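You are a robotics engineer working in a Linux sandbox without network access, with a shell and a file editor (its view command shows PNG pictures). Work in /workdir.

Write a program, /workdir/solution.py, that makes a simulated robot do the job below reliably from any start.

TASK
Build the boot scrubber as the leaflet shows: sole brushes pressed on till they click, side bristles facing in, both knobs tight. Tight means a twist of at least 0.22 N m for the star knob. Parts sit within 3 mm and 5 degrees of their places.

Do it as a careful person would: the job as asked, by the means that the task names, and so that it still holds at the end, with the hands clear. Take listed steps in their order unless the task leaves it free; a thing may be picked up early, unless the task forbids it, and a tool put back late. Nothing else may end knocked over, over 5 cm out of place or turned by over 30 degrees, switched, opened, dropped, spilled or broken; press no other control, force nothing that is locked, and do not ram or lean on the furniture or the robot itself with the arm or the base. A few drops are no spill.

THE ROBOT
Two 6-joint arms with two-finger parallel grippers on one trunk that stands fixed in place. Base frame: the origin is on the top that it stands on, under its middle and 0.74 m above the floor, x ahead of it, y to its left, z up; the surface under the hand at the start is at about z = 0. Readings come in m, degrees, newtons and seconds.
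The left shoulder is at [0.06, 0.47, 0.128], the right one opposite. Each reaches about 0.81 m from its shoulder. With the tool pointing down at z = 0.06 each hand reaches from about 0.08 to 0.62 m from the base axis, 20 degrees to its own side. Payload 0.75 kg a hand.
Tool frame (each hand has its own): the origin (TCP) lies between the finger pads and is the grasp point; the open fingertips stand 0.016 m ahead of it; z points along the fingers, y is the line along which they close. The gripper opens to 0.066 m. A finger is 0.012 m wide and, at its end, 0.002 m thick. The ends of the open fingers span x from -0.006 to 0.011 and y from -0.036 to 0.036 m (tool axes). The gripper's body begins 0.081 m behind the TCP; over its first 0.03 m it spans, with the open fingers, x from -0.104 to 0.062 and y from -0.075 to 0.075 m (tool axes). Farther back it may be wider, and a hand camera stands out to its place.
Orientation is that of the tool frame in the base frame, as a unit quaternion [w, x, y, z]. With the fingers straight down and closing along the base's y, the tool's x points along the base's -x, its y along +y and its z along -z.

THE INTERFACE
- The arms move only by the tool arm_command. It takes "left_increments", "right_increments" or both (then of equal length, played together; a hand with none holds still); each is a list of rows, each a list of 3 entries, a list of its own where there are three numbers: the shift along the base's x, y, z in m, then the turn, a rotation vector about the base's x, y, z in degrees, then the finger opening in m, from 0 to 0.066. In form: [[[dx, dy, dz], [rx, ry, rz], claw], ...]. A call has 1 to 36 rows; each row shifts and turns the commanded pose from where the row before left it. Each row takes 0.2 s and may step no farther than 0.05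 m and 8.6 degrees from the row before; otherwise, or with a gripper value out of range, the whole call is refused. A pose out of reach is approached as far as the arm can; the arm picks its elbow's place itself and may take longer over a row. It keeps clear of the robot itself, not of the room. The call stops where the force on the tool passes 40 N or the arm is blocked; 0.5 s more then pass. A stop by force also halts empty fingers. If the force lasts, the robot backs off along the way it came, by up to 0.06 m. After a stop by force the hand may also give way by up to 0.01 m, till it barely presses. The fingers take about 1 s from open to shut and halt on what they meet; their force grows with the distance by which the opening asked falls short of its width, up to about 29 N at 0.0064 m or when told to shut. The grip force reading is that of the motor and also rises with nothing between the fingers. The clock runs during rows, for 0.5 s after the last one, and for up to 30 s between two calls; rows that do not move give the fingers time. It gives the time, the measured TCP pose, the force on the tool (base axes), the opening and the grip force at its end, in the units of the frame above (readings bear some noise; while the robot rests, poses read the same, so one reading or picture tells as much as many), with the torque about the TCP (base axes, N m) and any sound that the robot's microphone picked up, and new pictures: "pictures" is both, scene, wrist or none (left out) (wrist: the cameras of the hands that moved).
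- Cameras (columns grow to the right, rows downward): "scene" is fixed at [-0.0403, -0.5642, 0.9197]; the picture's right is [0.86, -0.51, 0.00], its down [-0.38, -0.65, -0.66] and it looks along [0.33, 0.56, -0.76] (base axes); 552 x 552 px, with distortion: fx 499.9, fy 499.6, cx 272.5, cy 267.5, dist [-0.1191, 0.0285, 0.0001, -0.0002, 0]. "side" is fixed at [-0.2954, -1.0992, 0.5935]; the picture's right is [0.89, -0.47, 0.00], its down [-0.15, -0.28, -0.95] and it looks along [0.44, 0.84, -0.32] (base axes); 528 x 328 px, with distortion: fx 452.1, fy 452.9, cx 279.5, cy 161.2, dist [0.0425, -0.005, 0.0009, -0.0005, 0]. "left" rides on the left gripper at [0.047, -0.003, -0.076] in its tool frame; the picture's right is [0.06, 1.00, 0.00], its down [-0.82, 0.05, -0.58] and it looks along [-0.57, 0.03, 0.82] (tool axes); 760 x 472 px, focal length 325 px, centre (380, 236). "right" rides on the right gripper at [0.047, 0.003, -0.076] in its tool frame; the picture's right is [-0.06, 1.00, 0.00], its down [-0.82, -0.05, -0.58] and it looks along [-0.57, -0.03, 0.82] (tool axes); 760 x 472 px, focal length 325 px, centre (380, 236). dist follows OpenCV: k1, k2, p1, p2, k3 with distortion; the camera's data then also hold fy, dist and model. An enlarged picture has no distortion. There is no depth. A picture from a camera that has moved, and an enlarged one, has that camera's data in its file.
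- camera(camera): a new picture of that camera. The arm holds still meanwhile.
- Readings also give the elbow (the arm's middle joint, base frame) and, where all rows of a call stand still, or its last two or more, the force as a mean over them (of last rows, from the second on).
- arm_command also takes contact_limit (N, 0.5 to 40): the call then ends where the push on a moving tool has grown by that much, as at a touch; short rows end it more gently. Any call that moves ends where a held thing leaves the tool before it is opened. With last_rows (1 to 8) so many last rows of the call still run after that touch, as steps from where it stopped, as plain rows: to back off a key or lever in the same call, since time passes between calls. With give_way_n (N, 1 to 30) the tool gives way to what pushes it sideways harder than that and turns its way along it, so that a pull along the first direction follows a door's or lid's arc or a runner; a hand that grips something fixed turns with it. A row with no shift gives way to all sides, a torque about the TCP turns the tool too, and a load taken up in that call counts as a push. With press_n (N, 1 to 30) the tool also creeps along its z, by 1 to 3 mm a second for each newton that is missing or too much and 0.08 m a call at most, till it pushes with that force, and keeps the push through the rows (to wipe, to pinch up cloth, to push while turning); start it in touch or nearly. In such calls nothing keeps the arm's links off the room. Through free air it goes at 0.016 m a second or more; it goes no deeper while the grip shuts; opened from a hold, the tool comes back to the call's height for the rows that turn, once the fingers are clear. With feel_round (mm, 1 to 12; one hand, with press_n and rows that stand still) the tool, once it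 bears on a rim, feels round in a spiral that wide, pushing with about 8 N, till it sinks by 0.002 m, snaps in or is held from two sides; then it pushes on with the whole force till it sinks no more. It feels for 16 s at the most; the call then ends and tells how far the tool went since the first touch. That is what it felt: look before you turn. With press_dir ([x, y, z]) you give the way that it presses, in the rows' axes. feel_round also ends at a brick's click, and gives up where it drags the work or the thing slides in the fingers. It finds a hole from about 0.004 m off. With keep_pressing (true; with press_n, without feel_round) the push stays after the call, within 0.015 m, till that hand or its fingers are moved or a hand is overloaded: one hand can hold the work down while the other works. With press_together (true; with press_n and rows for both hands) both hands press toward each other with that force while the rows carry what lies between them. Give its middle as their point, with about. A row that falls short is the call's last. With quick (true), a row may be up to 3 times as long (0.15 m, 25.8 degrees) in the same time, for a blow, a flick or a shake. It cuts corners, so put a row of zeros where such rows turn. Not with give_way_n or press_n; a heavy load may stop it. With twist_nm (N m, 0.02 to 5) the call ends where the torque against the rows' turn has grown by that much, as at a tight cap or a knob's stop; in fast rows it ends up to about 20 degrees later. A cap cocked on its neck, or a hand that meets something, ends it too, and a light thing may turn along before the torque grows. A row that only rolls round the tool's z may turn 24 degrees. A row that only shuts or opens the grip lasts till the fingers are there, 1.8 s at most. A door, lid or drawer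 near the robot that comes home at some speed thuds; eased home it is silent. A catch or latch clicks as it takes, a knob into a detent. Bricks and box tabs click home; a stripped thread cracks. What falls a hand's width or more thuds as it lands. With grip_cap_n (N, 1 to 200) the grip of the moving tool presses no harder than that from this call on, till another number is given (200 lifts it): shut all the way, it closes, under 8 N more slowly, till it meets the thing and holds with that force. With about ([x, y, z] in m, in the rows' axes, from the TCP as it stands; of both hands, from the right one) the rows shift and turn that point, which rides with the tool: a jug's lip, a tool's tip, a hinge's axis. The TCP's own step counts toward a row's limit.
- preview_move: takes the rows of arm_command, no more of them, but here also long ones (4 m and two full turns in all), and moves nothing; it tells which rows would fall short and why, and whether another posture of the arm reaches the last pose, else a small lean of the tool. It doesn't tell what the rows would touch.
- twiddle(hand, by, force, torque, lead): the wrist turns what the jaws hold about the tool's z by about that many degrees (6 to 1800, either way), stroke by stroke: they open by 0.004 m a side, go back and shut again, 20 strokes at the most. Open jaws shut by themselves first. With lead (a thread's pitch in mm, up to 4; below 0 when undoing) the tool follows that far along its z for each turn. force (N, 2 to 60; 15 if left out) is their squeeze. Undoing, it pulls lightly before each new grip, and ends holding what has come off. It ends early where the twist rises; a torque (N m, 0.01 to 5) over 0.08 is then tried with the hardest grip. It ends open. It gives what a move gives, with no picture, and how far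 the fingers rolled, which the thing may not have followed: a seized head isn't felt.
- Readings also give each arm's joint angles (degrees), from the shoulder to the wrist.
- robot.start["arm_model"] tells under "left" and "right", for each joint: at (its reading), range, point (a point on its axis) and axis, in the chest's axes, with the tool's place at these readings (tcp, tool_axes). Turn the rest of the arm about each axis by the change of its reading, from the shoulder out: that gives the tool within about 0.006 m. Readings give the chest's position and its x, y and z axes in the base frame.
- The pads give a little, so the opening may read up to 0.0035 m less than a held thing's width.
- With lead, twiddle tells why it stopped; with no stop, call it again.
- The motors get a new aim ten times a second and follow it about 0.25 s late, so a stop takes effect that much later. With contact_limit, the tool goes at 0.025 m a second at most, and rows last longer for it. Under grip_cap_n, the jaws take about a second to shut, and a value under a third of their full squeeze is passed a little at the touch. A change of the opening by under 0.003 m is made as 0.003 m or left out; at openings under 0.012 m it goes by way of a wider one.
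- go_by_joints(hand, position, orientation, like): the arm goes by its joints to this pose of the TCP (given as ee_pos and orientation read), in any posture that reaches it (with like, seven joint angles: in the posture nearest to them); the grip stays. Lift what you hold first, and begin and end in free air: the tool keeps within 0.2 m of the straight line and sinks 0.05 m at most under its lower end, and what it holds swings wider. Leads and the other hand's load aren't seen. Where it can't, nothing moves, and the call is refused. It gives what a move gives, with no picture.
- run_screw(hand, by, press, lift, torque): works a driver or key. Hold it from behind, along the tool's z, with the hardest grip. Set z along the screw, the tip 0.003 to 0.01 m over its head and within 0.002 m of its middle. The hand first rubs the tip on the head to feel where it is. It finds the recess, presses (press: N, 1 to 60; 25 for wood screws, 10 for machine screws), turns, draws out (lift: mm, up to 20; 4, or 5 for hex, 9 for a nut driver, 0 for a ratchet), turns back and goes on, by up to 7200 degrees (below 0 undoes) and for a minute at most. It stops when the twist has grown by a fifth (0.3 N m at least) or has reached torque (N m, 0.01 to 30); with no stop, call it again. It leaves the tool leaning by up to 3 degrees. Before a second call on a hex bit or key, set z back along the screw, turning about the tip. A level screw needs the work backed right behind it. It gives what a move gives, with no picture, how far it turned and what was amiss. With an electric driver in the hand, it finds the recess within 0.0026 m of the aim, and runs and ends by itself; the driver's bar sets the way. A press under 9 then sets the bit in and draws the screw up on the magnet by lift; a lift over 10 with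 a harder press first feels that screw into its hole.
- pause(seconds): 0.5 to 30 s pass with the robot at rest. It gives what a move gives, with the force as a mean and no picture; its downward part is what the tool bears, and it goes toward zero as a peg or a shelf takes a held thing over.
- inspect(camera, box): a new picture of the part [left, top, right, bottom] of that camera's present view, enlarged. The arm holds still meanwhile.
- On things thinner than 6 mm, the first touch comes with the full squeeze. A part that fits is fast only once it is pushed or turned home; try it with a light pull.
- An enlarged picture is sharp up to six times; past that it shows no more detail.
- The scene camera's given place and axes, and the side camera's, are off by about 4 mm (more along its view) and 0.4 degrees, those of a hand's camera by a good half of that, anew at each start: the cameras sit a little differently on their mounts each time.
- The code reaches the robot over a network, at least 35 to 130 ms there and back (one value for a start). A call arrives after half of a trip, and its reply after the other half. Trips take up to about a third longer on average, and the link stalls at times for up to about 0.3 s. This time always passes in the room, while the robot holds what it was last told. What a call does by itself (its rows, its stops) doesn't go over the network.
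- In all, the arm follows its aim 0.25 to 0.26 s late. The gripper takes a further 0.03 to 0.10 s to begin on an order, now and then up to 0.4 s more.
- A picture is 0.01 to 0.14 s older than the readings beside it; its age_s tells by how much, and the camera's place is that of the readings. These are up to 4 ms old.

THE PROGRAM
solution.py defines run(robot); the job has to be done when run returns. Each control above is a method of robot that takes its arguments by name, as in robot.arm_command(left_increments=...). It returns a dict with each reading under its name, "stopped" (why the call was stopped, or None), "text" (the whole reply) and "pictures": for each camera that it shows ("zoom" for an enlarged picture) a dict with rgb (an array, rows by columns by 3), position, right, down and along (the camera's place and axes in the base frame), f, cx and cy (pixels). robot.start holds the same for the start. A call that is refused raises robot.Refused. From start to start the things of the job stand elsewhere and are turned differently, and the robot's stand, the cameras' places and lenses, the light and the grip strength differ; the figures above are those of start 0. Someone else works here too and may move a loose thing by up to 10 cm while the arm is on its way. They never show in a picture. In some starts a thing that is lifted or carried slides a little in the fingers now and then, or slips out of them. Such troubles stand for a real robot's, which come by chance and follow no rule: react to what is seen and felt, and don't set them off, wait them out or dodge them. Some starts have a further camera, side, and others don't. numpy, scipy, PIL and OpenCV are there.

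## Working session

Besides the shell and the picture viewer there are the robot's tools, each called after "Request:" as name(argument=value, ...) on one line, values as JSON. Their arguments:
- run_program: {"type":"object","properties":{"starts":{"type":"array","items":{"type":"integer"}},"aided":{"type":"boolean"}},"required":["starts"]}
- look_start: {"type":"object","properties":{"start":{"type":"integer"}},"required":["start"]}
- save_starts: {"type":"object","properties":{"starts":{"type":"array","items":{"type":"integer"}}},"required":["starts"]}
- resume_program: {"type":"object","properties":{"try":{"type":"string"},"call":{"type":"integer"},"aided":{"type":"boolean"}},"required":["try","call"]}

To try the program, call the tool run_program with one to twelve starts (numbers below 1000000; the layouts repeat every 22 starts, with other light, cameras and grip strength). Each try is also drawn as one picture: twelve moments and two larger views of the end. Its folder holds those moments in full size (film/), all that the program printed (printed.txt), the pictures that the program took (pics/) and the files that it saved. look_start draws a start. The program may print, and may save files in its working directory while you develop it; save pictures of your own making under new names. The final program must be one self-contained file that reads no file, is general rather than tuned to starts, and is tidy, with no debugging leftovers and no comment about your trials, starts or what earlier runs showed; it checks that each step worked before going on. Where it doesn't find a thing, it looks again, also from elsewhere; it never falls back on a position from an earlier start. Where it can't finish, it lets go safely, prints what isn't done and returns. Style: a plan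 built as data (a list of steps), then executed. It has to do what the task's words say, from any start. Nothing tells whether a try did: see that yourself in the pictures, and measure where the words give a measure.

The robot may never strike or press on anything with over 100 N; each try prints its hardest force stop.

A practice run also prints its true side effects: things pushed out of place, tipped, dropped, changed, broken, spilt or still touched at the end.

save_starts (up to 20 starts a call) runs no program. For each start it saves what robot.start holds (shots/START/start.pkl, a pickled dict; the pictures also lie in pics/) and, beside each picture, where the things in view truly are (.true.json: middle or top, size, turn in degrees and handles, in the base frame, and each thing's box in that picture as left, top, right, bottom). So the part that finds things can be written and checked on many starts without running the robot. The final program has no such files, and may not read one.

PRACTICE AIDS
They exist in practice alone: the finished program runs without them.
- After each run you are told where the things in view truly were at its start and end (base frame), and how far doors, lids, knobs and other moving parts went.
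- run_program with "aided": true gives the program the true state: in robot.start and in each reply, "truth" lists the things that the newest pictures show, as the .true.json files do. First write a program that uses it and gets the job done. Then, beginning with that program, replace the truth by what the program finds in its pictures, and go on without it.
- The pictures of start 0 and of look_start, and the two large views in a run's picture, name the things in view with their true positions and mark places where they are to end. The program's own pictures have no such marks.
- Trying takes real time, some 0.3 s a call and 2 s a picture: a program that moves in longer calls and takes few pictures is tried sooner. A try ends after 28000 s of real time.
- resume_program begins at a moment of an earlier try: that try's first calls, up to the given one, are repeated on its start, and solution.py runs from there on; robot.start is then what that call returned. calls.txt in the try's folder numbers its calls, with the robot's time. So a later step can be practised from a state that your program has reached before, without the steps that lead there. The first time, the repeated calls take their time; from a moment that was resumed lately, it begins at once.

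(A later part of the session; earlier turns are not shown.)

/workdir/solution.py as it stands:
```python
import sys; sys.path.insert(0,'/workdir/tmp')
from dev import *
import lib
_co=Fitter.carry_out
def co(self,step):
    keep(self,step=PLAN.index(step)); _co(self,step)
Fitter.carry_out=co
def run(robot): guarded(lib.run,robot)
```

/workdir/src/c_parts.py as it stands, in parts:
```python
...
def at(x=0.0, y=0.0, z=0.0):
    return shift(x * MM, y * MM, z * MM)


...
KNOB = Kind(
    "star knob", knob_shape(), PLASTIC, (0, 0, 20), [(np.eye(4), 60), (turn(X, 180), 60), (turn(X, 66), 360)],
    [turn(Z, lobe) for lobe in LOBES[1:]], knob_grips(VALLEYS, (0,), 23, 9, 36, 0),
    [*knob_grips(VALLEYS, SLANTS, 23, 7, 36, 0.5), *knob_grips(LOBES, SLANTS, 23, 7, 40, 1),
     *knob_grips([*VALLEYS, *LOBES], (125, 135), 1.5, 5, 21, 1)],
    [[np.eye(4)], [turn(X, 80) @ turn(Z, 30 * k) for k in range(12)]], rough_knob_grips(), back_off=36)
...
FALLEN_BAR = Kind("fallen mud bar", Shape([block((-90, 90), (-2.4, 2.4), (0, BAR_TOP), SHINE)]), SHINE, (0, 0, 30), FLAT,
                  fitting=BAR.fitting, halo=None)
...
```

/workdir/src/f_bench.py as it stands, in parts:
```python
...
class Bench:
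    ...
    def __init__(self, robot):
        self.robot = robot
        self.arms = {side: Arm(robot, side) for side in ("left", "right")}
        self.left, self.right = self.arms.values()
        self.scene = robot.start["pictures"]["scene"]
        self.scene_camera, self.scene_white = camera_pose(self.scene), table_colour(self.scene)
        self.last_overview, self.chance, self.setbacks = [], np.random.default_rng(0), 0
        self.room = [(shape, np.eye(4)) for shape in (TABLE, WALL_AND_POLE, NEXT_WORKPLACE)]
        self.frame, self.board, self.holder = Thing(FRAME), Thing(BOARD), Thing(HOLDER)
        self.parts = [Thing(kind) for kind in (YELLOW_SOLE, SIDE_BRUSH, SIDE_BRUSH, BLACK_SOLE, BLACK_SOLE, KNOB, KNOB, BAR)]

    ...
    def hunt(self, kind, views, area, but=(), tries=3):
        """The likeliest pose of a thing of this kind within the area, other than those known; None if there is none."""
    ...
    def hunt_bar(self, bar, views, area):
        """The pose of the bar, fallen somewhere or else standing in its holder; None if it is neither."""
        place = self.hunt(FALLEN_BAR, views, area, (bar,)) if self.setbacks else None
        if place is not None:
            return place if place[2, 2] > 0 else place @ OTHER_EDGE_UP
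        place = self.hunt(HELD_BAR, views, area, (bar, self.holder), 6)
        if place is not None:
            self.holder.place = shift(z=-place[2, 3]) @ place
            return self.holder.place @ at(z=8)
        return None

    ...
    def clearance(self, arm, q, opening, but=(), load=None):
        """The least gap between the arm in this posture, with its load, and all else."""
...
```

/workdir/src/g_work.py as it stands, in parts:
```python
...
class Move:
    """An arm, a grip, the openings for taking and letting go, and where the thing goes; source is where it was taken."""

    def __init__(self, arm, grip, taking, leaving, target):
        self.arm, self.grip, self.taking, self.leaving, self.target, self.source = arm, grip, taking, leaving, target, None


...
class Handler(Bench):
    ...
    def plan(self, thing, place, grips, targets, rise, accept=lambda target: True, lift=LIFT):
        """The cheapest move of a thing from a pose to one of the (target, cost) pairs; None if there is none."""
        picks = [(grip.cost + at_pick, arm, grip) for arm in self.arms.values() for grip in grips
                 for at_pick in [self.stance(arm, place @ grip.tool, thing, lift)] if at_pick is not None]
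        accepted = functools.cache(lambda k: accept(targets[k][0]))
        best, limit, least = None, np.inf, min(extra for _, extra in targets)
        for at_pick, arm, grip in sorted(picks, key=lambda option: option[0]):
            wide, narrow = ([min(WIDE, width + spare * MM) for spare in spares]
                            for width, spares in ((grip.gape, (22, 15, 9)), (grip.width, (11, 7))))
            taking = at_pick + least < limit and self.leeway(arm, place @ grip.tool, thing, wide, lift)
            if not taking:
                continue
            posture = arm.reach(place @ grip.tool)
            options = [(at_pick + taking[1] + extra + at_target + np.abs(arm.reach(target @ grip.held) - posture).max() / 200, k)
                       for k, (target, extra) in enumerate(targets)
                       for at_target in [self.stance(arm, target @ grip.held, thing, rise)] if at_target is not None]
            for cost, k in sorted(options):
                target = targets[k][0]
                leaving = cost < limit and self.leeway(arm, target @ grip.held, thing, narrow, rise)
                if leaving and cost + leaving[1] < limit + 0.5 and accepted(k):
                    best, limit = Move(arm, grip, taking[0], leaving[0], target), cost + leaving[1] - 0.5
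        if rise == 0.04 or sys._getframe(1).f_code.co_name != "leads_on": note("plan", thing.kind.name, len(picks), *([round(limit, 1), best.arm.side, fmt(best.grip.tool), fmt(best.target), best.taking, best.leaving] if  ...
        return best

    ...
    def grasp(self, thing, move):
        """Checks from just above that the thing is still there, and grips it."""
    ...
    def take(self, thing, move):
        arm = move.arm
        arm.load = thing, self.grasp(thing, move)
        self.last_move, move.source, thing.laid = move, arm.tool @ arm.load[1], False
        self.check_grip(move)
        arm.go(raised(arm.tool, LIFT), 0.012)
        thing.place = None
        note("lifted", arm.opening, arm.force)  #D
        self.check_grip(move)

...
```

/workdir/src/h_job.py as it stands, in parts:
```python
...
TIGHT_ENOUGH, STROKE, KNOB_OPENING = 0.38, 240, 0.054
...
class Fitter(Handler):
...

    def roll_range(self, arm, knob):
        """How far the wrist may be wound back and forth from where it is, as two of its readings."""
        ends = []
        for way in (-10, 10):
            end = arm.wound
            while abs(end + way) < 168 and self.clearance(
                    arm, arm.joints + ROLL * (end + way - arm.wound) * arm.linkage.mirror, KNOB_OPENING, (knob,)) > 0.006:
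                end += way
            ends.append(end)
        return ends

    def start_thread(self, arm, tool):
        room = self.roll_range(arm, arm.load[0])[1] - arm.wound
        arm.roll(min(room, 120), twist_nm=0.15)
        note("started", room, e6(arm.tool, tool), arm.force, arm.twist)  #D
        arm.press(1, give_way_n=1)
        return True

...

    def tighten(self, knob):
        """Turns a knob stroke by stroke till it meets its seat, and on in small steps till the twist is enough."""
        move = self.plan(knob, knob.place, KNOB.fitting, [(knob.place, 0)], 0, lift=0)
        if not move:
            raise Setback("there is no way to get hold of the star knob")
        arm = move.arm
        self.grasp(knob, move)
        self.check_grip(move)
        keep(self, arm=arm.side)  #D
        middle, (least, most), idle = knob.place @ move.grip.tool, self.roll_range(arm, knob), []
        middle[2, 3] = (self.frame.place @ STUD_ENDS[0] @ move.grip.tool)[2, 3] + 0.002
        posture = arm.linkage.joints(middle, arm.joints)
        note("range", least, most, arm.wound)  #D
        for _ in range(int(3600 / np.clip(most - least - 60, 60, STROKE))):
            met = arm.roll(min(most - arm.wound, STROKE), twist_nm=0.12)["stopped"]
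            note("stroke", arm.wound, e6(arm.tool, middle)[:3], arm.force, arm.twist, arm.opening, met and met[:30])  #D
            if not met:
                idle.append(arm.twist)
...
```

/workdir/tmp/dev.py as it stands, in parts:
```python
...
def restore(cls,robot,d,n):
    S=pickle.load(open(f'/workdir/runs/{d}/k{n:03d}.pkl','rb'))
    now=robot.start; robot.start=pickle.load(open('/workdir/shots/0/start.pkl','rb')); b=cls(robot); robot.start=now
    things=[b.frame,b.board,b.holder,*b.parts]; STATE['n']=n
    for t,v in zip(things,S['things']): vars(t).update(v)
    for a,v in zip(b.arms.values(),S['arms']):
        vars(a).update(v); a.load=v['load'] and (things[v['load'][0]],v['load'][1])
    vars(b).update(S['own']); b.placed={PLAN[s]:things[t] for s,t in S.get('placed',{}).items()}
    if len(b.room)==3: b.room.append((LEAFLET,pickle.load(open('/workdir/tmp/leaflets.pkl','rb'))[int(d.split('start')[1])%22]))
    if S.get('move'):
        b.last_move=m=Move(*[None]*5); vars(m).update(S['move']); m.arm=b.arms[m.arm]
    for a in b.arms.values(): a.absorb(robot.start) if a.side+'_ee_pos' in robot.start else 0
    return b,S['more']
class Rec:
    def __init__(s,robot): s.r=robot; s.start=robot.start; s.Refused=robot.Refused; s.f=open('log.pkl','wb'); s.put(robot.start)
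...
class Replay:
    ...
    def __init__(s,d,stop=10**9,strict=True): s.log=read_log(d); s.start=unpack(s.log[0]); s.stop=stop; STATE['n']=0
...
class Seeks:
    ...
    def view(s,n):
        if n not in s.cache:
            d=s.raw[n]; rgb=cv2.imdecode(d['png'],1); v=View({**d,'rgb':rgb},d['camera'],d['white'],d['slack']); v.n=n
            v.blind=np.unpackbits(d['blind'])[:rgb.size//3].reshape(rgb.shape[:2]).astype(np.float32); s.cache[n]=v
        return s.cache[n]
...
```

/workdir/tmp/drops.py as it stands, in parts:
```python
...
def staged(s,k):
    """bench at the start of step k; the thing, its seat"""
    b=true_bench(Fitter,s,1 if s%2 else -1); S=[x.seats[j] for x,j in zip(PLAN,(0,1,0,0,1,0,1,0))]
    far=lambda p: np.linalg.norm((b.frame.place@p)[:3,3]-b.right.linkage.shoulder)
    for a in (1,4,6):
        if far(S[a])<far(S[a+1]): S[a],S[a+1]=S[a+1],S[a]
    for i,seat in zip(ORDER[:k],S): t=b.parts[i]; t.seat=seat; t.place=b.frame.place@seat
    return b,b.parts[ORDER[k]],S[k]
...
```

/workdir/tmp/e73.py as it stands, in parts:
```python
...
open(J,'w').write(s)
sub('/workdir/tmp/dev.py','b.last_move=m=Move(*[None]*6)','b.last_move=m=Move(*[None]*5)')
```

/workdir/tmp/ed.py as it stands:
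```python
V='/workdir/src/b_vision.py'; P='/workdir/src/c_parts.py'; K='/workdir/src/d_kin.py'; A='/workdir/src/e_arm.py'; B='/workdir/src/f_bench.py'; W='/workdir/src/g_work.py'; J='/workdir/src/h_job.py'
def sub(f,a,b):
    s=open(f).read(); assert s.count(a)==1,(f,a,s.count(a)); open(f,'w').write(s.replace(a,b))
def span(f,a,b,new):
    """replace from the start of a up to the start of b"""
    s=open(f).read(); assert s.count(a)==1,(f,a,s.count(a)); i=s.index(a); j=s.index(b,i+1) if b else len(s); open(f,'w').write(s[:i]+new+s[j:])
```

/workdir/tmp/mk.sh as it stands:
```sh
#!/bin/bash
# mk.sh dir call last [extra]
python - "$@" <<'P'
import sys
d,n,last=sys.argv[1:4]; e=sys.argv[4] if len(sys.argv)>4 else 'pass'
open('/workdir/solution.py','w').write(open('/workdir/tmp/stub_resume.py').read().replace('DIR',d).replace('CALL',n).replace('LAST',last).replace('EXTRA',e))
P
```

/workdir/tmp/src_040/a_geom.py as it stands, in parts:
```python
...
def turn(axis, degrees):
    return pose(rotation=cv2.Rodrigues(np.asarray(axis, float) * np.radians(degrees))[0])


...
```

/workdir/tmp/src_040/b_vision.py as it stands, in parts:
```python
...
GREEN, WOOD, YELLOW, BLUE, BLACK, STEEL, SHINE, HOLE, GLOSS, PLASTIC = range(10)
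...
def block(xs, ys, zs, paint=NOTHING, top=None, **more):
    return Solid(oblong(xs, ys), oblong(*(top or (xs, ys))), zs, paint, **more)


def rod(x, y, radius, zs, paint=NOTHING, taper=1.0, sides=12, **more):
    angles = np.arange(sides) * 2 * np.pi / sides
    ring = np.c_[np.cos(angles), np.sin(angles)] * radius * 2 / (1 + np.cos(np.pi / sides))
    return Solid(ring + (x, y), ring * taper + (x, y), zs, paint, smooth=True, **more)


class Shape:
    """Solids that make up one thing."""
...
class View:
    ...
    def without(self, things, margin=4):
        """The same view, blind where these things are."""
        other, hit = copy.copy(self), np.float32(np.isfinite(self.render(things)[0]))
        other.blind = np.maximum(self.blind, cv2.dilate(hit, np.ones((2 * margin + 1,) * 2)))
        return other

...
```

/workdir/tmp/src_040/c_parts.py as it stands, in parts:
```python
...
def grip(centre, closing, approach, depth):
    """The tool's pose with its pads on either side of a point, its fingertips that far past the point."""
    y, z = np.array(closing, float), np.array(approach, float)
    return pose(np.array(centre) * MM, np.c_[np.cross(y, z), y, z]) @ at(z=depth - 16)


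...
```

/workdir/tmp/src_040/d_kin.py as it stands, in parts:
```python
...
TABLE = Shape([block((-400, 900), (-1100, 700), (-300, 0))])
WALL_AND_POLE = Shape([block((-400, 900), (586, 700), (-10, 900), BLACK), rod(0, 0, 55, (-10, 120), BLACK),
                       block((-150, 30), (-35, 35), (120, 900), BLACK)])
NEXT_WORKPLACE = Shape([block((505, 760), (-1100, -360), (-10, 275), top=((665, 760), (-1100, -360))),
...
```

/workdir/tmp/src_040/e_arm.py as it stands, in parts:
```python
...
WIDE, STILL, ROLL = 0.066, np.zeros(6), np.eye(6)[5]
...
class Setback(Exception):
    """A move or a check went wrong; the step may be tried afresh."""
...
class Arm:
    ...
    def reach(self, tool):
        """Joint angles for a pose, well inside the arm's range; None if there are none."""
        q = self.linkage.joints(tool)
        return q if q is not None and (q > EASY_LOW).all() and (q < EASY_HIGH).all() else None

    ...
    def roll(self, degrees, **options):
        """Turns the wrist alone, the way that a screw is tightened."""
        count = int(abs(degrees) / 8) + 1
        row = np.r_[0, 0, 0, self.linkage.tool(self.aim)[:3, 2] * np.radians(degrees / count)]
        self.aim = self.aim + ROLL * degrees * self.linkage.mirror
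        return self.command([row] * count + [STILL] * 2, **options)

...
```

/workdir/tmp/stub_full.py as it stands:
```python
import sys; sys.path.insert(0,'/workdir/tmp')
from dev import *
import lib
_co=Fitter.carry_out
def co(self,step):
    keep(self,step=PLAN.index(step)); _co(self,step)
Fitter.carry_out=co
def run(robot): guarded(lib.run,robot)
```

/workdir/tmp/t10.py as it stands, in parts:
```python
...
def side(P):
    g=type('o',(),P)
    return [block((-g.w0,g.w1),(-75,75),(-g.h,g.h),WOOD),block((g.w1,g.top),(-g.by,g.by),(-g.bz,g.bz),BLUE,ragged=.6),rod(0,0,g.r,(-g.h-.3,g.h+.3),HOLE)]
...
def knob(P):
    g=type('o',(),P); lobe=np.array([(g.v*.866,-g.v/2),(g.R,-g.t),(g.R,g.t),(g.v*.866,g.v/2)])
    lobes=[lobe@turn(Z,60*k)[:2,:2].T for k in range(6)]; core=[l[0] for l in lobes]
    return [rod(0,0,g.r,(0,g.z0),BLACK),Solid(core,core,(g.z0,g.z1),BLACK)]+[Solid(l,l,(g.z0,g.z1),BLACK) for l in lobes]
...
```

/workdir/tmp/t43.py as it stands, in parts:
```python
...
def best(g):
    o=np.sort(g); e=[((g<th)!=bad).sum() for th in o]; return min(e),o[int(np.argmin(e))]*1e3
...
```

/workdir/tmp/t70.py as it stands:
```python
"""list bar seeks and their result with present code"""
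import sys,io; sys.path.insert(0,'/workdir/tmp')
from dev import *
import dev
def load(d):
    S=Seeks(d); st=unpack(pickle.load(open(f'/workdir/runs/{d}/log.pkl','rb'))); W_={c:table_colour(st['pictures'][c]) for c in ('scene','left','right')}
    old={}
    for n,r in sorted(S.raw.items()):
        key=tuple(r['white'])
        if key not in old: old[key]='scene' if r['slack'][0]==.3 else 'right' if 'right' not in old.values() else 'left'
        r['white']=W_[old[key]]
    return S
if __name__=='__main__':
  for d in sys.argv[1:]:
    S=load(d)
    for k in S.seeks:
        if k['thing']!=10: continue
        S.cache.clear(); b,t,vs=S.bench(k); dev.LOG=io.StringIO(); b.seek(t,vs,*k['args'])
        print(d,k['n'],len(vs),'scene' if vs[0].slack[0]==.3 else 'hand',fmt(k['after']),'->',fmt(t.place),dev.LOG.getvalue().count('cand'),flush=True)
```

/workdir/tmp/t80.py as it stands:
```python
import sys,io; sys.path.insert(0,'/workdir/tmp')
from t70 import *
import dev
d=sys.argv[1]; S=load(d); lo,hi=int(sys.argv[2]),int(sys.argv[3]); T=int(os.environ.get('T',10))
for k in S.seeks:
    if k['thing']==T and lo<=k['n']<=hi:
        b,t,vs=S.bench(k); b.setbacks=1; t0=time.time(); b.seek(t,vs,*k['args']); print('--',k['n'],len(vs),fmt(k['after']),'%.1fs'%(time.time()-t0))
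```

```bash
cd /workdir; cat > tmp/e80.py <<'E'
from ed import *
sub(K,'''WALL_AND_POLE = Shape([block((-400, 900), (586, 700), (-10, 900), BLACK), rod(0, 0, 55, (-10, 120), BLACK),
                       block((-150, 30), (-35, 35), (120, 900), BLACK)])''','''WALLS_AND_POLE = Shape([block((-400, 900), (586, 700), (-10, 900), BLACK), block((740, 900), (-1100, 700), (-10, 900), BLACK),
                        rod(0, 0, 55, (-10, 120), BLACK), block((-150, 30), (-35, 35), (120, 900), BLACK)])''')
sub(B,'(TABLE, WALL_AND_POLE, NEXT','(TABLE, WALLS_AND_POLE, NEXT')
sub(B,'''        place = self.hunt(FALLEN_BAR, views, area, (bar,)) if self.setbacks else None
''','''        place = self.hunt(FALLEN_BAR, [view.without(self.room[1:2], 12) for view in views], area, (bar,)) if self.setbacks else None
''')
E
cd tmp; python e80.py; cd ..; grep -l WALL_AND tmp/*.py src/*; python tmp/t80.py 040_start36 251 276 | grep -v climbed | cut -c1-150
```

```text
tmp/built.py
tmp/e80.py
tmp/solution_037.py
0:0   cand fallen mud bar <187.2 108.2 5.2|y-174.4 t62.0> 0.712 0.995 1.84 3.07 0 0 21 3.91
0:0   cand fallen mud bar <172.7 88.5 23.9|y178.4 t58.0> 0.773 0.987 1.88 2.87 0 0 34.5 3.05
0:0   cand fallen mud bar <184.5 159.1 9.4|y169.7 t66.0> 0.541 0.952 1.4 2.53 0 0 17.3 3.41
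0:0   cand fallen mud bar <170.9 82.8 27.4|y176.3 t47.4> 0.925 0.992 1.89 2.83 0 0 3 5.52
0:0   cand fallen mud bar <215.5 84.0 67.4|y-3.6 t132.3> 0.926 0.992 1.89 2.84 0 0 3 5.53
0:0   cand fallen mud bar <170.7 82.5 27.7|y-3.7 t47.3> 0.925 0.992 1.89 2.83 0 0 3 5.52
0:0 seek mud bar <171.2 83.3 27.0|y176.4 t47.7>
-- 257 2 <499.8 95.3 8.0|y2.7 t0.2> 1.1s
0:0   cand fallen mud bar <603.7 120.6 97.5|y-101.7 t92.6> 0.602 0.704 0.0969 0.166 0 0 3 2.19
0:0   cand mud bar in its holder <476.7 94.1 -0.0|y3.0 t0.3> 0.157 0.928 1.95 -0.0555 0 0 0 2.29
0:0   cand mud bar in its holder <476.7 94.1 -0.0|y-177.0 t0.3> 0.158 0.928 1.95 -0.0556 0 0 0 2.29
0:0 seek mud bar None
-- 261 2 None 1.2s
0:0   cand fallen mud bar <186.3 106.3 7.0|y-175.4 t62.9> 0.523 0.965 2.19 2.92 0 0 20.2 3.39
0:0   cand fallen mud bar <187.9 99.1 4.9|y-179.3 t65.1> 0.454 0.894 2.31 2.6 0 0 17.9 3.13
0:0   cand fallen mud bar <180.6 152.5 14.5|y176.1 t68.0> 0.525 0.894 1.64 2.35 0 0 15.1 3.38
0:0   cand fallen mud bar <232.3 104.5 44.3|y-179.9 t136.8> 0.815 0.981 2.21 2.85 0 0 3 5.24
0:0   cand fallen mud bar <232.3 104.4 44.3|y0.1 t136.8> 0.815 0.981 2.21 2.85 0 0 3 5.24
0:0   cand fallen mud bar <191.2 104.0 0.6|y0.1 t43.2> 0.813 0.981 2.21 2.83 0 0 3 5.23
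0:0 seek mud bar <191.2 104.0 0.6|y-179.9 t43.2>
-- 275 7 <499.5 95.1 8.0|y-177.5 t1.5> 3.0s
```

```bash
cd /workdir; cat tmp/stub_resume.py; cat tmp/show.sh; tmp/show.sh 040_start36 246 258 "cand" 150; grep KEPT runs/040_start36/dbg.txt | tr '\n' ';'
```

```text
import sys; sys.path.insert(0,'/workdir/tmp')
from dev import *
D,N='DIR',CALL
def go(robot):
    b,m=restore(Fitter,robot,D,N); k=m['step']
    b.left.clicks=len(b.soles())-b.right.clicks
    EXTRA
    while k<len(PLAN) and k<=LAST and b.persist(b.carry_out,PLAN[k]): print('Done',k); k+=1
def run(robot): guarded(go,robot)
#!/bin/bash
# show.sh dir lo hi [exclude] [width]
awk -F: -v a=$2 -v b=$3 '$1+0>=a && $1+0<=b' /workdir/runs/$1/dbg.txt | grep -vE "cand|${4:-zzzz}" | sed 's/stopped in row [0-9]* (\(left\|right\) hand): //g; s/; the commanded pose is now the measured one//g' | cut -c1-${5:-170}
246:539 at grip [0.77 1.08 -0.64 -3.79 0.82 3.12] [0.30 -0.40 1.30]
247:541 shut 0.0043 0.005 [-1.70 3.00 2.80] [-0.84 -0.58 -0.63 0.02 0.26 -0.23]
248:543 lifted 0.0043 [0.40 0.40 -3.10]
248:543 KEPT 3 seat step
249:543 frame 0.607 [-0.10 -0.11 0.00 -0.00 0.00 -0.01]
249:543 route 3 4
250:547    ! arm_command the held thing left the tool the held thing left the tool (stopped in row 12 (left hand))
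250:547 trouble the left arm was stopped: the held thing left the tool
250:547 SETBACK the part isn't held as it should be
253:551 in step [0.03 -1.54 -0.74 0.16 0.16 -0.09]
254:558 KEPT 3 step
255:558 frame 0.611 [0.85 0.64 -0.02 0.02 0.01 0.03]
257:558 seek mud bar <499.8 95.3 8.0|y2.7 t0.2>
56:135 KEPT 0 step;70:180 KEPT 0 seat step;94:236 KEPT 1 step;138:305 KEPT 1 seat step;169:376 KEPT 2 step;205:449 KEPT 2 seat step;234:519 KEPT 3 step;248:543 KEPT 3 seat step;254:558 KEPT 3 step;300:674 KEPT 3 step;346:790 KEPT 3 step;392:908 KEPT 3 step;438:1024 KEPT 3 step;484:1141 KEPT 3 step;530:1260 KEPT 3 step;
```

```bash
cd /workdir; tmp/mk.sh 040_start36 254 3 "b.room[1]=(WALLS_AND_POLE,np.eye(4)); b.setbacks=1; b.parts[-1].place=None; b.check_frame(); b.take_stock(b.overview()); b.examine(b.parts[-1]); b.parts[-1].laid=True"; cat solution.py
```

```text
import sys; sys.path.insert(0,'/workdir/tmp')
from dev import *
D,N='040_start36',254
def go(robot):
    b,m=restore(Fitter,robot,D,N); k=m['step']
    b.left.clicks=len(b.soles())-b.right.clicks
    b.room[1]=(WALLS_AND_POLE,np.eye(4)); b.setbacks=1; b.parts[-1].place=None; b.check_frame(); b.take_stock(b.overview()); b.examine(b.parts[-1]); b.parts[-1].laid=True
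    while k<len(PLAN) and k<=3 and b.persist(b.carry_out,PLAN[k]): print('Done',k); k+=1
def run(robot): guarded(go,robot)
```

Request:
resume_program(try="040_start36", call=254)

```text
start 36: the program ran to its end; ended at 759 s after 92 calls; force stops 0; side effects: none; picture: runs/041_start36/film.png
truly, at the start (base frame, m): scrubber frame middle [0.324, 0.114, 0.061], turned -90.0 degrees; mud bar middle [0.473, 0.095, 0.038], turned -87.0 degrees; blue side brush middle [0.157, -0.129, 0.033], turned 56.0 degrees; blue side brush middle [0.346, -0.205, 0.032], turned 116.0 degrees; black sole brush middle [0.351, 0.389, 0.025], turned 96.0 degrees; yellow sole brush middle [0.295, 0.312, 0.031], turned -78.0 degrees; black sole brush middle [0.298, 0.484, 0.023], turned 94.0 degrees; star knob middle [0.483, 0.422, 0.015], turned -1.0 degrees; star knob middle [0.471, 0.337, 0.015], turned -58.0 degrees; yellow glove cap middle [0.4, -0.385, 0.036], turned -90.0 degrees; blower unit middle [0.316, -0.6, 0.043], turned -90.0 degrees; blue filter cover middle [0.26, -0.348, 0.022], turned -90.0 degrees; orange boot nozzle middle [0.383, -0.311, 0.048], turned -90.0 degrees; short tube middle [0.475, -0.385, 0.052], turned -90.0 degrees; long tube middle [0.475, -0.311, 0.082], turned -90.0 degrees; sole brush board middle [0.322, 0.383, 0.004], turned -78.0 degrees
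truly, at the end (base frame, m): scrubber frame middle [0.324, 0.114, 0.061], turned -89.0 degrees; mud bar middle [0.236, 0.113, 0.038], turned -89.0 degrees; blue side brush middle [0.157, -0.129, 0.033], turned 56.0 degrees; blue side brush middle [0.346, -0.205, 0.032], turned 116.0 degrees; black sole brush middle [0.341, 0.164, 0.031], turned -89.0 degrees; yellow sole brush middle [0.342, 0.114, 0.031], turned -90.0 degrees; black sole brush middle [0.342, 0.064, 0.031], turned -89.0 degrees; star knob middle [0.483, 0.422, 0.015], turned -1.0 degrees; star knob middle [0.471, 0.337, 0.015], turned -58.0 degrees; sole brush board middle [0.322, 0.383, 0.004], turned -78.0 degrees; air filter middle [0.26, -0.892, 0.019], turned 0.0 degrees; handle board middle [0.26, -1.08, 0.074], turned 0.0 degrees; long green panel middle [0.26, -1.12, 0.029], turned 0.0 degrees; orange boot nozzle middle [0.383, -0.889, 0.048], turned -90.0 degrees; filter board middle [0.36, -0.852, 0.012], turned -90.0 degrees; long green panel middle [0.26, -1.16, 0.029], turned 0.0 degrees
Setback: the mud bar wasn't found
Done 3
```

```bash
cd /workdir; tmp/show.sh 041_start36 250 400 "preview|route|in step" 150 | head -70; ls runs/041_start36/*.jpg
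```

```text
255:0 frame 0.613 [0.84 0.64 -0.01 0.02 0.01 0.03]
257:0 seek mud bar <171.9 84.2 26.0|y-3.4 t47.8>
261:566 seek mud bar <192.4 104.4 -0.3|y0.6 t41.7>
261:566 ground 0 [-1.99 -1.74 1.21 1.45] <192.6 104.8 1.7|y0.6 t41.8>
262:566 frame 0.688 [0.26 0.28 -0.02 0.02 0.00 -0.00]
268:575 seek mud bar None
282:611 seek mud bar <499.5 95.3 8.0|y-177.3 t1.1>
286:622 seek mud bar None
301:659 seek mud bar <499.1 95.2 8.0|y2.6 t1.2>
305:670 seek mud bar None
305:670 SETBACK the mud bar wasn't found
309:679 frame 0.609 [-0.26 -0.14 -0.01 0.00 0.00 0.01]
311:679 seek mud bar <171.8 84.0 26.2|y176.6 t47.6>
315:690 seek mud bar <190.4 104.5 1.2|y-180.0 t45.1>
315:690 ground 0 [-1.14 0.08 2.26 3.48] <190.3 104.3 2.3|y179.6 t45.1>
315:690 plan mud bar 640 6.8 left <0.0 9.3 46.8|y90.0 t165.0> <243.4 112.9 7.9|y-179.4 t0.1> 0.038 0.016
317:696 pre <189.7 104.4 2.1|y179.9 t45.1> (0.612 0.467 0.448) [-0.54 0.12 -0.18 0.11 0.05 0.24]
320:702 at grip [1.32 0.07 1.97 2.89 5.22 2.83] [1.30 -0.20 1.20]
321:704 shut 0.005 0.005 [-0.60 2.60 11.8] [-3.86 -2.01 -0.64 -0.55 0.90 0.17]
322:706 lifted 0.0043 [-0.20 0.20 -3.80]
322:706 KEPT 3 seat step
323:706 frame 0.459 [-0.38 -0.69 -0.01 0.11 -0.03 -0.08]
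328:710 measure (0 0.504 0.594) [-0.75 0.06 -0.02 -0.07 -0.00 0.16] (0.786 0.739) [-0.34 0.20 2.85 -0.37 -1.25 -0.07]
334:728 tipped [-0.34 -0.38 24.9 0.25 -0.23 -0.14] [0.20 -0.50 -0.10] 0.0043
335:732 slid 6 0 [0.32 0.07 0.19 0.17 -0.15 -0.14] [1.40 1.60 13.6] 0.0043
336:736 slid 6 0 [0.23 0.07 0.09 0.09 -0.08 -0.14] [1.70 0.10 6.20] 0.0043
337:739 eased [0.24 0.28 0.10 0.01 -0.00 -0.14] [2.50 -1.70 -1.50]
338:740 let go <242.5 112.4 7.9|y-179.4 t0.1> [1.30 -0.10 -0.50] 3
346:759 measure (0.76 0.74 0.644) [-0.34 0.99 0.06 -0.10 -0.01 0.16] (0.591 0.955 0.888) [-0.44 0.08 0.83 0.59 -0.26 -0.09]
346:759 SEAT mud bar 0.832 [0.20 -0.08 0.87 0.59 -0.22 -0.23]
346:759 real 184 cpu 21
runs/041_start36/s261_mudb.jpg
runs/041_start36/s268_mudb.jpg
runs/041_start36/s286_mudb.jpg
runs/041_start36/s305_mudb.jpg
runs/041_start36/s315_mudb.jpg
runs/041_start36/s317_pre.jpg
runs/041_start36/s328_hover.jpg
runs/041_start36/s346_hover.jpg
```

```bash
cd /workdir; cat > tmp/e81.py <<'E'
from ed import *
span(J,'    def roll_range(self','    def start_thread','''    def roll_range(self, arm, q, knob):
        """The least and the most that the wrist may be wound to from a posture over a knob."""
        start, ends = (q - arm.zeros)[5] * arm.linkage.mirror, []
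        for way in (-10, 10):
            end = start
            while abs(end + way) < 168 and self.clearance(
                    arm, q + ROLL * (end + way - start) * arm.linkage.mirror, KNOB_OPENING, (knob,)) > 0.006:
                end += way
            ends.append(end)
        return ends

''')
sub(J,'self.roll_range(arm, arm.load[0])[1]','self.roll_range(arm, arm.joints, arm.load[0])[1]')
sub(J,'self.roll_range(arm, knob), []','self.roll_range(arm, arm.joints, knob), []')
span(J,'    def tighten(self','        arm = move.arm\n        self.grasp(knob','''    def plan_turning(self, knob):
        """The grip on a seated knob that leaves the wrist the most room to roll."""
        def merit(move):
            return min(np.ptp(self.roll_range(move.arm, move.arm.reach(knob.place @ move.grip.tool), knob)), STROKE + 60) / 30 - move.cost

        moves = [self.plan(knob, knob.place, [grip], [(knob.place, 0)], 0, lift=0) for grip in KNOB.fitting]
        if not any(moves):
            raise Setback("there is no way to get hold of the star knob")
        return max(filter(None, moves), key=merit)

    def tighten(self, knob):
        """Turns a knob stroke by stroke till it meets its seat, and on in small steps till the twist is enough."""
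        move = self.plan_turning(knob)
''')
sub(W,'''    def __init__(self, arm, grip, taking, leaving, target):
        self.arm, self.grip, self.taking, self.leaving, self.target, self.source = arm, grip, taking, leaving, target, None''',
'''    def __init__(self, arm, grip, taking, leaving, target, cost):
        self.arm, self.grip, self.taking, self.leaving = arm, grip, taking, leaving
        self.target, self.cost, self.source = target, cost, None''')
sub(W,'''                    best, limit = Move(arm, grip, taking[0], leaving[0], target), cost + leaving[1] - 0.5''',
'''                    best = Move(arm, grip, taking[0], leaving[0], target, cost + leaving[1])
                    limit = best.cost - 0.5''')
sub('/workdir/tmp/dev.py','Move(*[None]*5)','Move(*[None]*6)')
E
cd tmp; python e81.py; cd ..; cat > tmp/t83.py <<'E'
import sys; sys.path.insert(0,'/workdir/tmp')
from drops import *
for s in range(22):
    o=''
    for k in (6,7):
        b,t,seat=staged(s,k); t.seat=seat; t.place=b.frame.place@seat@turn(Z,s*7)@at(z=7); t0=time.time()
        m0=b.plan(t,t.place,KNOB.fitting,[(t.place,0)],0,lift=0); m=b.plan_turning(t)
        r=lambda m: '%s%.0f c%.1f'%(m.arm.side[0],np.ptp(b.roll_range(m.arm,m.arm.reach(t.place@m.grip.tool),t)),m.cost)
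        o+='  %s -> %s (%.1fs)'%(r(m0),r(m),time.time()-t0)
    print(s,o)
E
python tmp/t83.py; grep -E "range|SETBACK" runs/040_start35/dbg.txt
```

```text
0   l330 c0.0 -> l330 c0.0 (1.0s)  l320 c0.7 -> l320 c0.7 (0.9s)
1   l330 c0.0 -> l330 c0.0 (0.9s)  l320 c2.4 -> l320 c2.4 (0.9s)
2   l330 c0.0 -> l330 c0.0 (0.9s)  l320 c3.3 -> l320 c3.3 (0.9s)
3   l320 c0.0 -> l320 c0.0 (0.9s)  l330 c0.4 -> l330 c0.4 (0.9s)
4   l330 c0.0 -> l330 c0.0 (1.0s)  l320 c0.0 -> l320 c0.0 (0.8s)
5   l330 c0.0 -> l330 c0.0 (0.8s)  l320 c0.2 -> l320 c0.2 (0.9s)
6   l330 c0.0 -> l330 c0.0 (1.0s)  l330 c0.0 -> l330 c0.0 (0.9s)
7   l330 c0.0 -> l330 c0.0 (0.9s)  l190 c0.0 -> l190 c0.0 (0.4s)
8   l330 c0.0 -> l330 c0.0 (0.9s)  l330 c1.4 -> l330 c1.4 (1.0s)
9   l320 c0.0 -> l320 c0.0 (0.8s)  l330 c0.0 -> l330 c0.0 (0.9s)
10   l330 c0.0 -> l330 c0.0 (0.9s)  l320 c0.0 -> l320 c0.0 (0.9s)
11   l330 c0.0 -> l330 c0.0 (0.9s)  l330 c0.0 -> l330 c0.0 (0.9s)
12   l320 c0.0 -> l320 c0.0 (0.9s)  l320 c0.0 -> l320 c0.0 (0.8s)
13   l330 c0.0 -> l330 c0.0 (0.9s)  l220 c0.0 -> l220 c0.0 (0.5s)
14   l320 c0.0 -> l320 c0.0 (0.8s)  l330 c2.5 -> l330 c2.5 (0.9s)
15   l330 c0.0 -> l330 c0.0 (0.9s)  l330 c0.0 -> l330 c0.0 (0.8s)
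16   l330 c0.0 -> l330 c0.0 (0.9s)  l330 c0.0 -> l330 c0.0 (0.8s)
17   l330 c0.0 -> l330 c0.0 (0.9s)  l330 c0.0 -> l330 c0.0 (0.9s)
18   l330 c0.0 -> l330 c0.0 (0.8s)  l320 c0.0 -> l320 c0.0 (0.9s)
19   l330 c0.0 -> l330 c0.0 (0.8s)  l320 c0.0 -> l320 c0.0 (0.9s)
20   l330 c0.0 -> l330 c0.0 (0.9s)  l320 c0.2 -> l320 c0.2 (0.8s)
21   l320 c0.0 -> l320 c0.0 (0.9s)  l320 c0.0 -> l320 c0.0 (0.8s)
253:565 SETBACK the fingers didn't get round the mud bar
414:948 range -165 165 -75.4
520:1246 range 100 160 100
820:1698 SETBACK the star knob didn't get tight
837:1739 range -159 60.8 -79.2
```

```bash
cd /workdir; tmp/show.sh 040_start35 246 254 "preview|route|in step" 150; cp tmp/stub_full.py solution.py; rm -rf tmp/src_042; cp -r src tmp/src_042
```

```text
248:556 seek mud bar <441.7 125.1 8.0|y2.8 t0.3>
248:556 ground 0 [7.50 7.50 8.50 8.50] <441.7 125.1 8.0|y2.8 t0.3>
248:556 plan mud bar 30 -0.1 left <0.0 0.0 48.0|y-90.0 t180.0> <238.3 191.6 8.0|y-87.7 t0.1> 0.027 0.016
250:559 pre <442.1 126.3 7.9|y3.1 t0.5> (0.936 0.799 0.68) [0.35 1.24 -0.05 0.01 -0.34 0.24]
253:565 at grip [0.83 -1.12 -6.43 8.86 8.81 -2.36] [0.20 -0.10 1.10]
253:565 SETBACK the fingers didn't get round the mud bar
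```

Request:
run_program(starts=[89,91,97,99,100])

```text
start 89: the program ran to its end; ended at 1564 s after 619 calls; force stops 1, the hardest at 40 N; side effects: none; picture: runs/042_start89/film.png
truly, at the start (base frame, m): scrubber frame middle [0.31, 0.108, 0.061], turned -86.0 degrees; mud bar middle [0.477, 0.151, 0.038], turned -85.0 degrees; blue side brush middle [0.307, -0.105, 0.033], turned -88.0 degrees; blue side brush middle [0.213, -0.187, 0.032], turned 91.0 degrees; black sole brush middle [0.234, 0.342, 0.025], turned -85.0 degrees; yellow sole brush middle [0.288, 0.285, 0.031], turned -90.0 degrees; black sole brush middle [0.29, 0.43, 0.025], turned -103.0 degrees; star knob middle [0.613, 0.391, 0.015], turned -70.0 degrees; star knob middle [0.265, 0.513, 0.015], turned 86.0 degrees; yellow glove cap middle [0.4, -0.385, 0.036], turned -90.0 degrees; blower unit middle [0.316, -0.6, 0.043], turned -90.0 degrees; sole brush board middle [0.328, 0.349, 0.004], turned -90.0 degrees; blue filter cover middle [0.26, -0.348, 0.022], turned -90.0 degrees; short tube middle [0.475, -0.385, 0.052], turned -90.0 degrees; orange boot nozzle middle [0.383, -0.311, 0.048], turned -90.0 degrees; long tube middle [0.475, -0.311, 0.082], turned -90.0 degrees
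truly, at the end (base frame, m): scrubber frame middle [0.307, 0.159, 0.061], turned -93.0 degrees; mud bar middle [0.22, 0.163, 0.038], turned -93.0 degrees; blue side brush middle [0.329, 0.242, 0.085], turned 86.0 degrees; blue side brush middle [0.32, 0.075, 0.085], turned -91.0 degrees; black sole brush middle [0.323, 0.109, 0.031], turned 87.0 degrees; yellow sole brush middle [0.325, 0.159, 0.031], turned -93.0 degrees; black sole brush middle [0.327, 0.209, 0.031], turned -93.0 degrees; star knob middle [0.329, 0.259, 0.124], turned 135.0 degrees; star knob middle [0.321, 0.059, 0.124], turned 14.0 degrees; sole brush board middle [0.336, 0.373, 0.004], turned -93.0 degrees; air filter middle [0.26, -0.892, 0.019], turned 0.0 degrees; handle board middle [0.26, -1.08, 0.074], turned 0.0 degrees; long green panel middle [0.26, -1.12, 0.029], turned 0.0 degrees; orange boot nozzle middle [0.383, -0.889, 0.048], turned -90.0 degrees; filter board middle [0.36, -0.852, 0.012], turned -90.0 degrees; yellow glove cap middle [0.4, -0.815, 0.036], turned -90.0 degrees
Done: yellow sole brush on the middle pins
Setback: the left arm was stopped: stopped in row 4 (left hand): the force on the tool passed its limit at 40 N (the readings are from after the stop); the commanded pose is now the measured one
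Done: first black sole brush on outer pins
Done: second black sole brush on outer pins
Done: mud bar in its slots
Done: first side brush on its stud
Done: second side brush on its stud
Done: first star knob tight
Done: second star knob tight

start 91: the program ran to its end; ended at 1568 s after 645 calls; force stops 0; side effects: none; picture: runs/042_start91/film.png
truly, at the start (base frame, m): scrubber frame middle [0.279, 0.106, 0.061], turned -88.0 degrees; mud bar middle [0.466, 0.134, 0.038], turned -74.0 degrees; blue side brush middle [0.338, -0.109, 0.033], turned -78.0 degrees; blue side brush middle [0.356, -0.195, 0.033], turned -78.0 degrees; black sole brush middle [0.326, 0.371, 0.025], turned -113.0 degrees; yellow sole brush middle [0.317, 0.287, 0.031], turned -92.0 degrees; black sole brush middle [0.361, 0.497, 0.021], turned 89.0 degrees; star knob middle [0.506, 0.386, 0.016], turned -92.0 degrees; star knob middle [0.474, 0.335, 0.023], turned -16.0 degrees; sole brush board middle [0.359, 0.349, 0.004], turned -92.0 degrees; yellow glove cap middle [0.4, -0.385, 0.036], turned -90.0 degrees; blower unit middle [0.316, -0.6, 0.043], turned -90.0 degrees; blue filter cover middle [0.26, -0.348, 0.022], turned -90.0 degrees; orange boot nozzle middle [0.383, -0.311, 0.048], turned -90.0 degrees; short tube middle [0.475, -0.385, 0.052], turned -90.0 degrees; long tube middle [0.475, -0.311, 0.082], turned -90.0 degrees
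truly, at the end (base frame, m): scrubber frame middle [0.279, 0.106, 0.061], turned -88.0 degrees; mud bar middle [0.192, 0.101, 0.038], turned -88.0 degrees; blue side brush middle [0.293, 0.19, 0.085], turned 91.0 degrees; blue side brush middle [0.3, 0.022, 0.085], turned -88.0 degrees; black sole brush middle [0.295, 0.156, 0.031], turned 92.0 degrees; yellow sole brush middle [0.297, 0.107, 0.031], turned -88.0 degrees; black sole brush middle [0.299, 0.056, 0.031], turned 92.0 degrees; star knob middle [0.301, 0.006, 0.124], turned -41.0 degrees; star knob middle [0.293, 0.206, 0.124], turned -41.0 degrees; sole brush board middle [0.359, 0.349, 0.004], turned -92.0 degrees; air filter middle [0.26, -0.892, 0.019], turned 0.0 degrees; handle board middle [0.26, -1.08, 0.074], turned 0.0 degrees; long green panel middle [0.26, -1.12, 0.029], turned 0.0 degrees; orange boot nozzle middle [0.383, -0.889, 0.048], turned -90.0 degrees; filter board middle [0.36, -0.852, 0.012], turned -90.0 degrees; bar holder middle [0.466, 0.134, 0.011], turned -74.0 degrees
Setback: a sole brush hasn't clicked home
Setback: a sole brush hasn't clicked home
Setback: a sole brush hasn't clicked home
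Done: yellow sole brush on the middle pins
Done: first black sole brush on outer pins
Done: second black sole brush on outer pins
Done: mud bar in its slots
Done: first side brush on its stud
Done: second side brush on its stud
Done: first star knob tight
Done: second star knob tight

start 97: the program ran to its end; ended at 1532 s after 640 calls; force stops 0; side effects: none; picture: runs/042_start97/film.png
truly, at the start (base frame, m): scrubber frame middle [0.213, 0.099, 0.061], turned -9.0 degrees; mud bar middle [0.452, 0.075, 0.038], turned -60.0 degrees; blue side brush middle [0.368, -0.08, 0.033], turned -98.0 degrees; blue side brush middle [0.219, -0.198, 0.033], turned 64.0 degrees; black sole brush middle [0.29, 0.355, 0.031], turned -90.0 degrees; yellow sole brush middle [0.29, 0.291, 0.031], turned -90.0 degrees; black sole brush middle [0.338, 0.478, 0.022], turned 64.0 degrees; star knob middle [0.183, 0.489, 0.015], turned 16.0 degrees; star knob middle [0.494, 0.307, 0.015], turned 131.0 degrees; yellow glove cap middle [0.4, -0.385, 0.036], turned -90.0 degrees; short tube middle [0.475, -0.385, 0.052], turned -90.0 degrees; long tube middle [0.475, -0.311, 0.082], turned -90.0 degrees; orange boot nozzle middle [0.383, -0.311, 0.048], turned -90.0 degrees; blower unit middle [0.316, -0.6, 0.043], turned -90.0 degrees; sole brush board middle [0.33, 0.355, 0.004], turned -90.0 degrees; cover board middle [0.36, -0.348, 0.012], turned -90.0 degrees
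truly, at the end (base frame, m): scrubber frame middle [0.213, 0.099, 0.061], turned -9.0 degrees; mud bar middle [0.199, 0.012, 0.038], turned -9.0 degrees; blue side brush middle [0.298, 0.104, 0.085], turned -8.0 degrees; blue side brush middle [0.133, 0.131, 0.085], turned 171.0 degrees; black sole brush middle [0.265, 0.109, 0.031], turned 171.0 degrees; yellow sole brush middle [0.215, 0.117, 0.031], turned -9.0 degrees; black sole brush middle [0.166, 0.125, 0.031], turned 171.0 degrees; star knob middle [0.117, 0.133, 0.124], turned -113.0 degrees; star knob middle [0.314, 0.102, 0.124], turned 101.0 degrees; sole brush board middle [0.33, 0.355, 0.004], turned -90.0 degrees; air filter middle [0.26, -0.892, 0.019], turned 0.0 degrees; handle board middle [0.26, -1.08, 0.074], turned 0.0 degrees; long green panel middle [0.26, -1.12, 0.029], turned 0.0 degrees; orange boot nozzle middle [0.383, -0.889, 0.048], turned -90.0 degrees; filter board middle [0.36, -0.852, 0.012], turned -90.0 degrees; yellow glove cap middle [0.4, -0.815, 0.036], turned -90.0 degrees
Done: yellow sole brush on the middle pins
Done: first black sole brush on outer pins
Done: second black sole brush on outer pins
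Done: mud bar in its slots
Done: first side brush on its stud
Setback: the side brush isn't in its place
Done: second side brush on its stud
Done: first star knob tight
Done: second star knob tight

start 99: the program ran to its end; ended at 552 s after 285 calls; force stops 0; side effects: none; picture: runs/042_start99/film.png
truly, at the start (base frame, m): scrubber frame middle [0.278, 0.113, 0.061], turned -96.0 degrees; mud bar middle [0.443, 0.099, 0.038], turned -98.0 degrees; blue side brush middle [0.399, -0.145, 0.03], turned 102.0 degrees; blue side brush middle [0.171, -0.175, 0.033], turned 85.0 degrees; black sole brush middle [0.256, 0.45, 0.025], turned 152.0 degrees; yellow sole brush middle [0.3, 0.336, 0.025], turned -86.0 degrees; black sole brush middle [0.487, 0.483, 0.024], turned 50.0 degrees; star knob middle [0.447, 0.25, 0.015], turned -168.0 degrees; star knob middle [0.456, 0.404, 0.023], turned -173.0 degrees; sole brush board middle [0.37, 0.389, 0.004], turned -84.0 degrees; yellow glove cap middle [0.4, -0.385, 0.036], turned -90.0 degrees; blower unit middle [0.316, -0.6, 0.043], turned -90.0 degrees; blue filter cover middle [0.26, -0.348, 0.022], turned -90.0 degrees; orange boot nozzle middle [0.383, -0.311, 0.048], turned -90.0 degrees; short tube middle [0.475, -0.385, 0.052], turned -90.0 degrees; long tube middle [0.475, -0.311, 0.082], turned -90.0 degrees
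truly, at the end (base frame, m): scrubber frame middle [0.298, 0.217, 0.061], turned -87.0 degrees; mud bar middle [0.443, 0.099, 0.038], turned -98.0 degrees; blue side brush middle [0.399, -0.145, 0.03], turned 102.0 degrees; blue side brush middle [0.171, -0.175, 0.033], turned 85.0 degrees; black sole brush middle [0.314, 0.268, 0.031], turned 93.0 degrees; yellow sole brush middle [0.316, 0.218, 0.031], turned 93.0 degrees; black sole brush middle [0.508, 0.522, 0.022], turned 64.0 degrees; star knob middle [0.447, 0.25, 0.015], turned -168.0 degrees; star knob middle [0.462, 0.438, 0.023], turned 178.0 degrees; sole brush board middle [0.375, 0.439, 0.004], turned -93.0 degrees; air filter middle [0.26, -0.892, 0.019], turned 0.0 degrees; handle board middle [0.26, -1.08, 0.074], turned 0.0 degrees; long green panel middle [0.26, -1.12, 0.029], turned 0.0 degrees; orange boot nozzle middle [0.383, -0.889, 0.048], turned -90.0 degrees; filter board middle [0.36, -0.852, 0.012], turned -90.0 degrees; long green panel middle [0.26, -1.16, 0.029], turned 0.0 degrees
Setback: the yellow sole brush has moved
Setback: a sole brush hasn't clicked home
Done: yellow sole brush on the middle pins
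Setback: the frame has moved
Setback: the frame wasn't found
Setback: the frame wasn't found
Setback: the frame wasn't found
Setback: the frame wasn't found
Setback: the frame wasn't found
Setback: the frame wasn't found
Setback: the frame wasn't found
Not done: first black sole brush on outer pins
Not done: second black sole brush on outer pins
Not done: mud bar in its slots
Not done: first side brush on its stud
Not done: second side brush on its stud
Not done: first star knob tight
Not done: second star knob tight

start 100: the program ran to its end; ended at 1473 s after 594 calls; force stops 0; side effects: none; picture: runs/042_start100/film.png
truly, at the start (base frame, m): scrubber frame middle [0.213, 0.124, 0.061], turned 4.0 degrees; mud bar middle [0.417, 0.074, 0.038], turned -88.0 degrees; blue side brush middle [0.296, -0.094, 0.033], turned -87.0 degrees; blue side brush middle [0.3, -0.182, 0.033], turned -87.0 degrees; black sole brush middle [0.362, 0.503, 0.017], turned 84.0 degrees; yellow sole brush middle [0.181, 0.287, 0.025], turned -88.0 degrees; black sole brush middle [0.297, 0.351, 0.025], turned -172.0 degrees; star knob middle [0.417, 0.21, 0.015], turned -43.0 degrees; star knob middle [0.512, 0.359, 0.015], turned 170.0 degrees; sole brush board middle [0.295, 0.348, 0.004], turned -87.0 degrees; yellow glove cap middle [0.4, -0.385, 0.036], turned -90.0 degrees; blower unit middle [0.316, -0.6, 0.043], turned -90.0 degrees; blue filter cover middle [0.26, -0.348, 0.022], turned -90.0 degrees; orange boot nozzle middle [0.383, -0.311, 0.048], turned -90.0 degrees; short tube middle [0.475, -0.385, 0.052], turned -90.0 degrees; long tube middle [0.475, -0.311, 0.082], turned -90.0 degrees
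truly, at the end (base frame, m): scrubber frame middle [0.212, 0.124, 0.061], turned 4.0 degrees; mud bar middle [0.219, 0.036, 0.038], turned -176.0 degrees; blue side brush middle [0.295, 0.147, 0.085], turned 4.0 degrees; blue side brush middle [0.128, 0.137, 0.085], turned -177.0 degrees; black sole brush middle [0.161, 0.139, 0.031], turned -176.0 degrees; yellow sole brush middle [0.211, 0.142, 0.031], turned -176.0 degrees; black sole brush middle [0.261, 0.145, 0.031], turned -176.0 degrees; star knob middle [0.311, 0.149, 0.124], turned -68.0 degrees; star knob middle [0.111, 0.136, 0.124], turned 50.0 degrees; sole brush board middle [0.295, 0.349, 0.004], turned -87.0 degrees; air filter middle [0.26, -0.892, 0.019], turned 0.0 degrees; handle board middle [0.26, -1.08, 0.074], turned 0.0 degrees; long green panel middle [0.26, -1.12, 0.029], turned 0.0 degrees; orange boot nozzle middle [0.383, -0.889, 0.048], turned -90.0 degrees; filter board middle [0.36, -0.852, 0.012], turned -90.0 degrees; long green panel middle [0.26, -1.16, 0.029], turned 0.0 degrees
Done: yellow sole brush on the middle pins
Done: first black sole brush on outer pins
Setback: the left arm was stopped: stopped in row 17 (left hand): the held thing left the tool; the commanded pose is now the measured one
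Done: second black sole brush on outer pins
Done: mud bar in its slots
Done: first side brush on its stud
Done: second side brush on its stud
Done: first star knob tight
Done: second star knob tight
```

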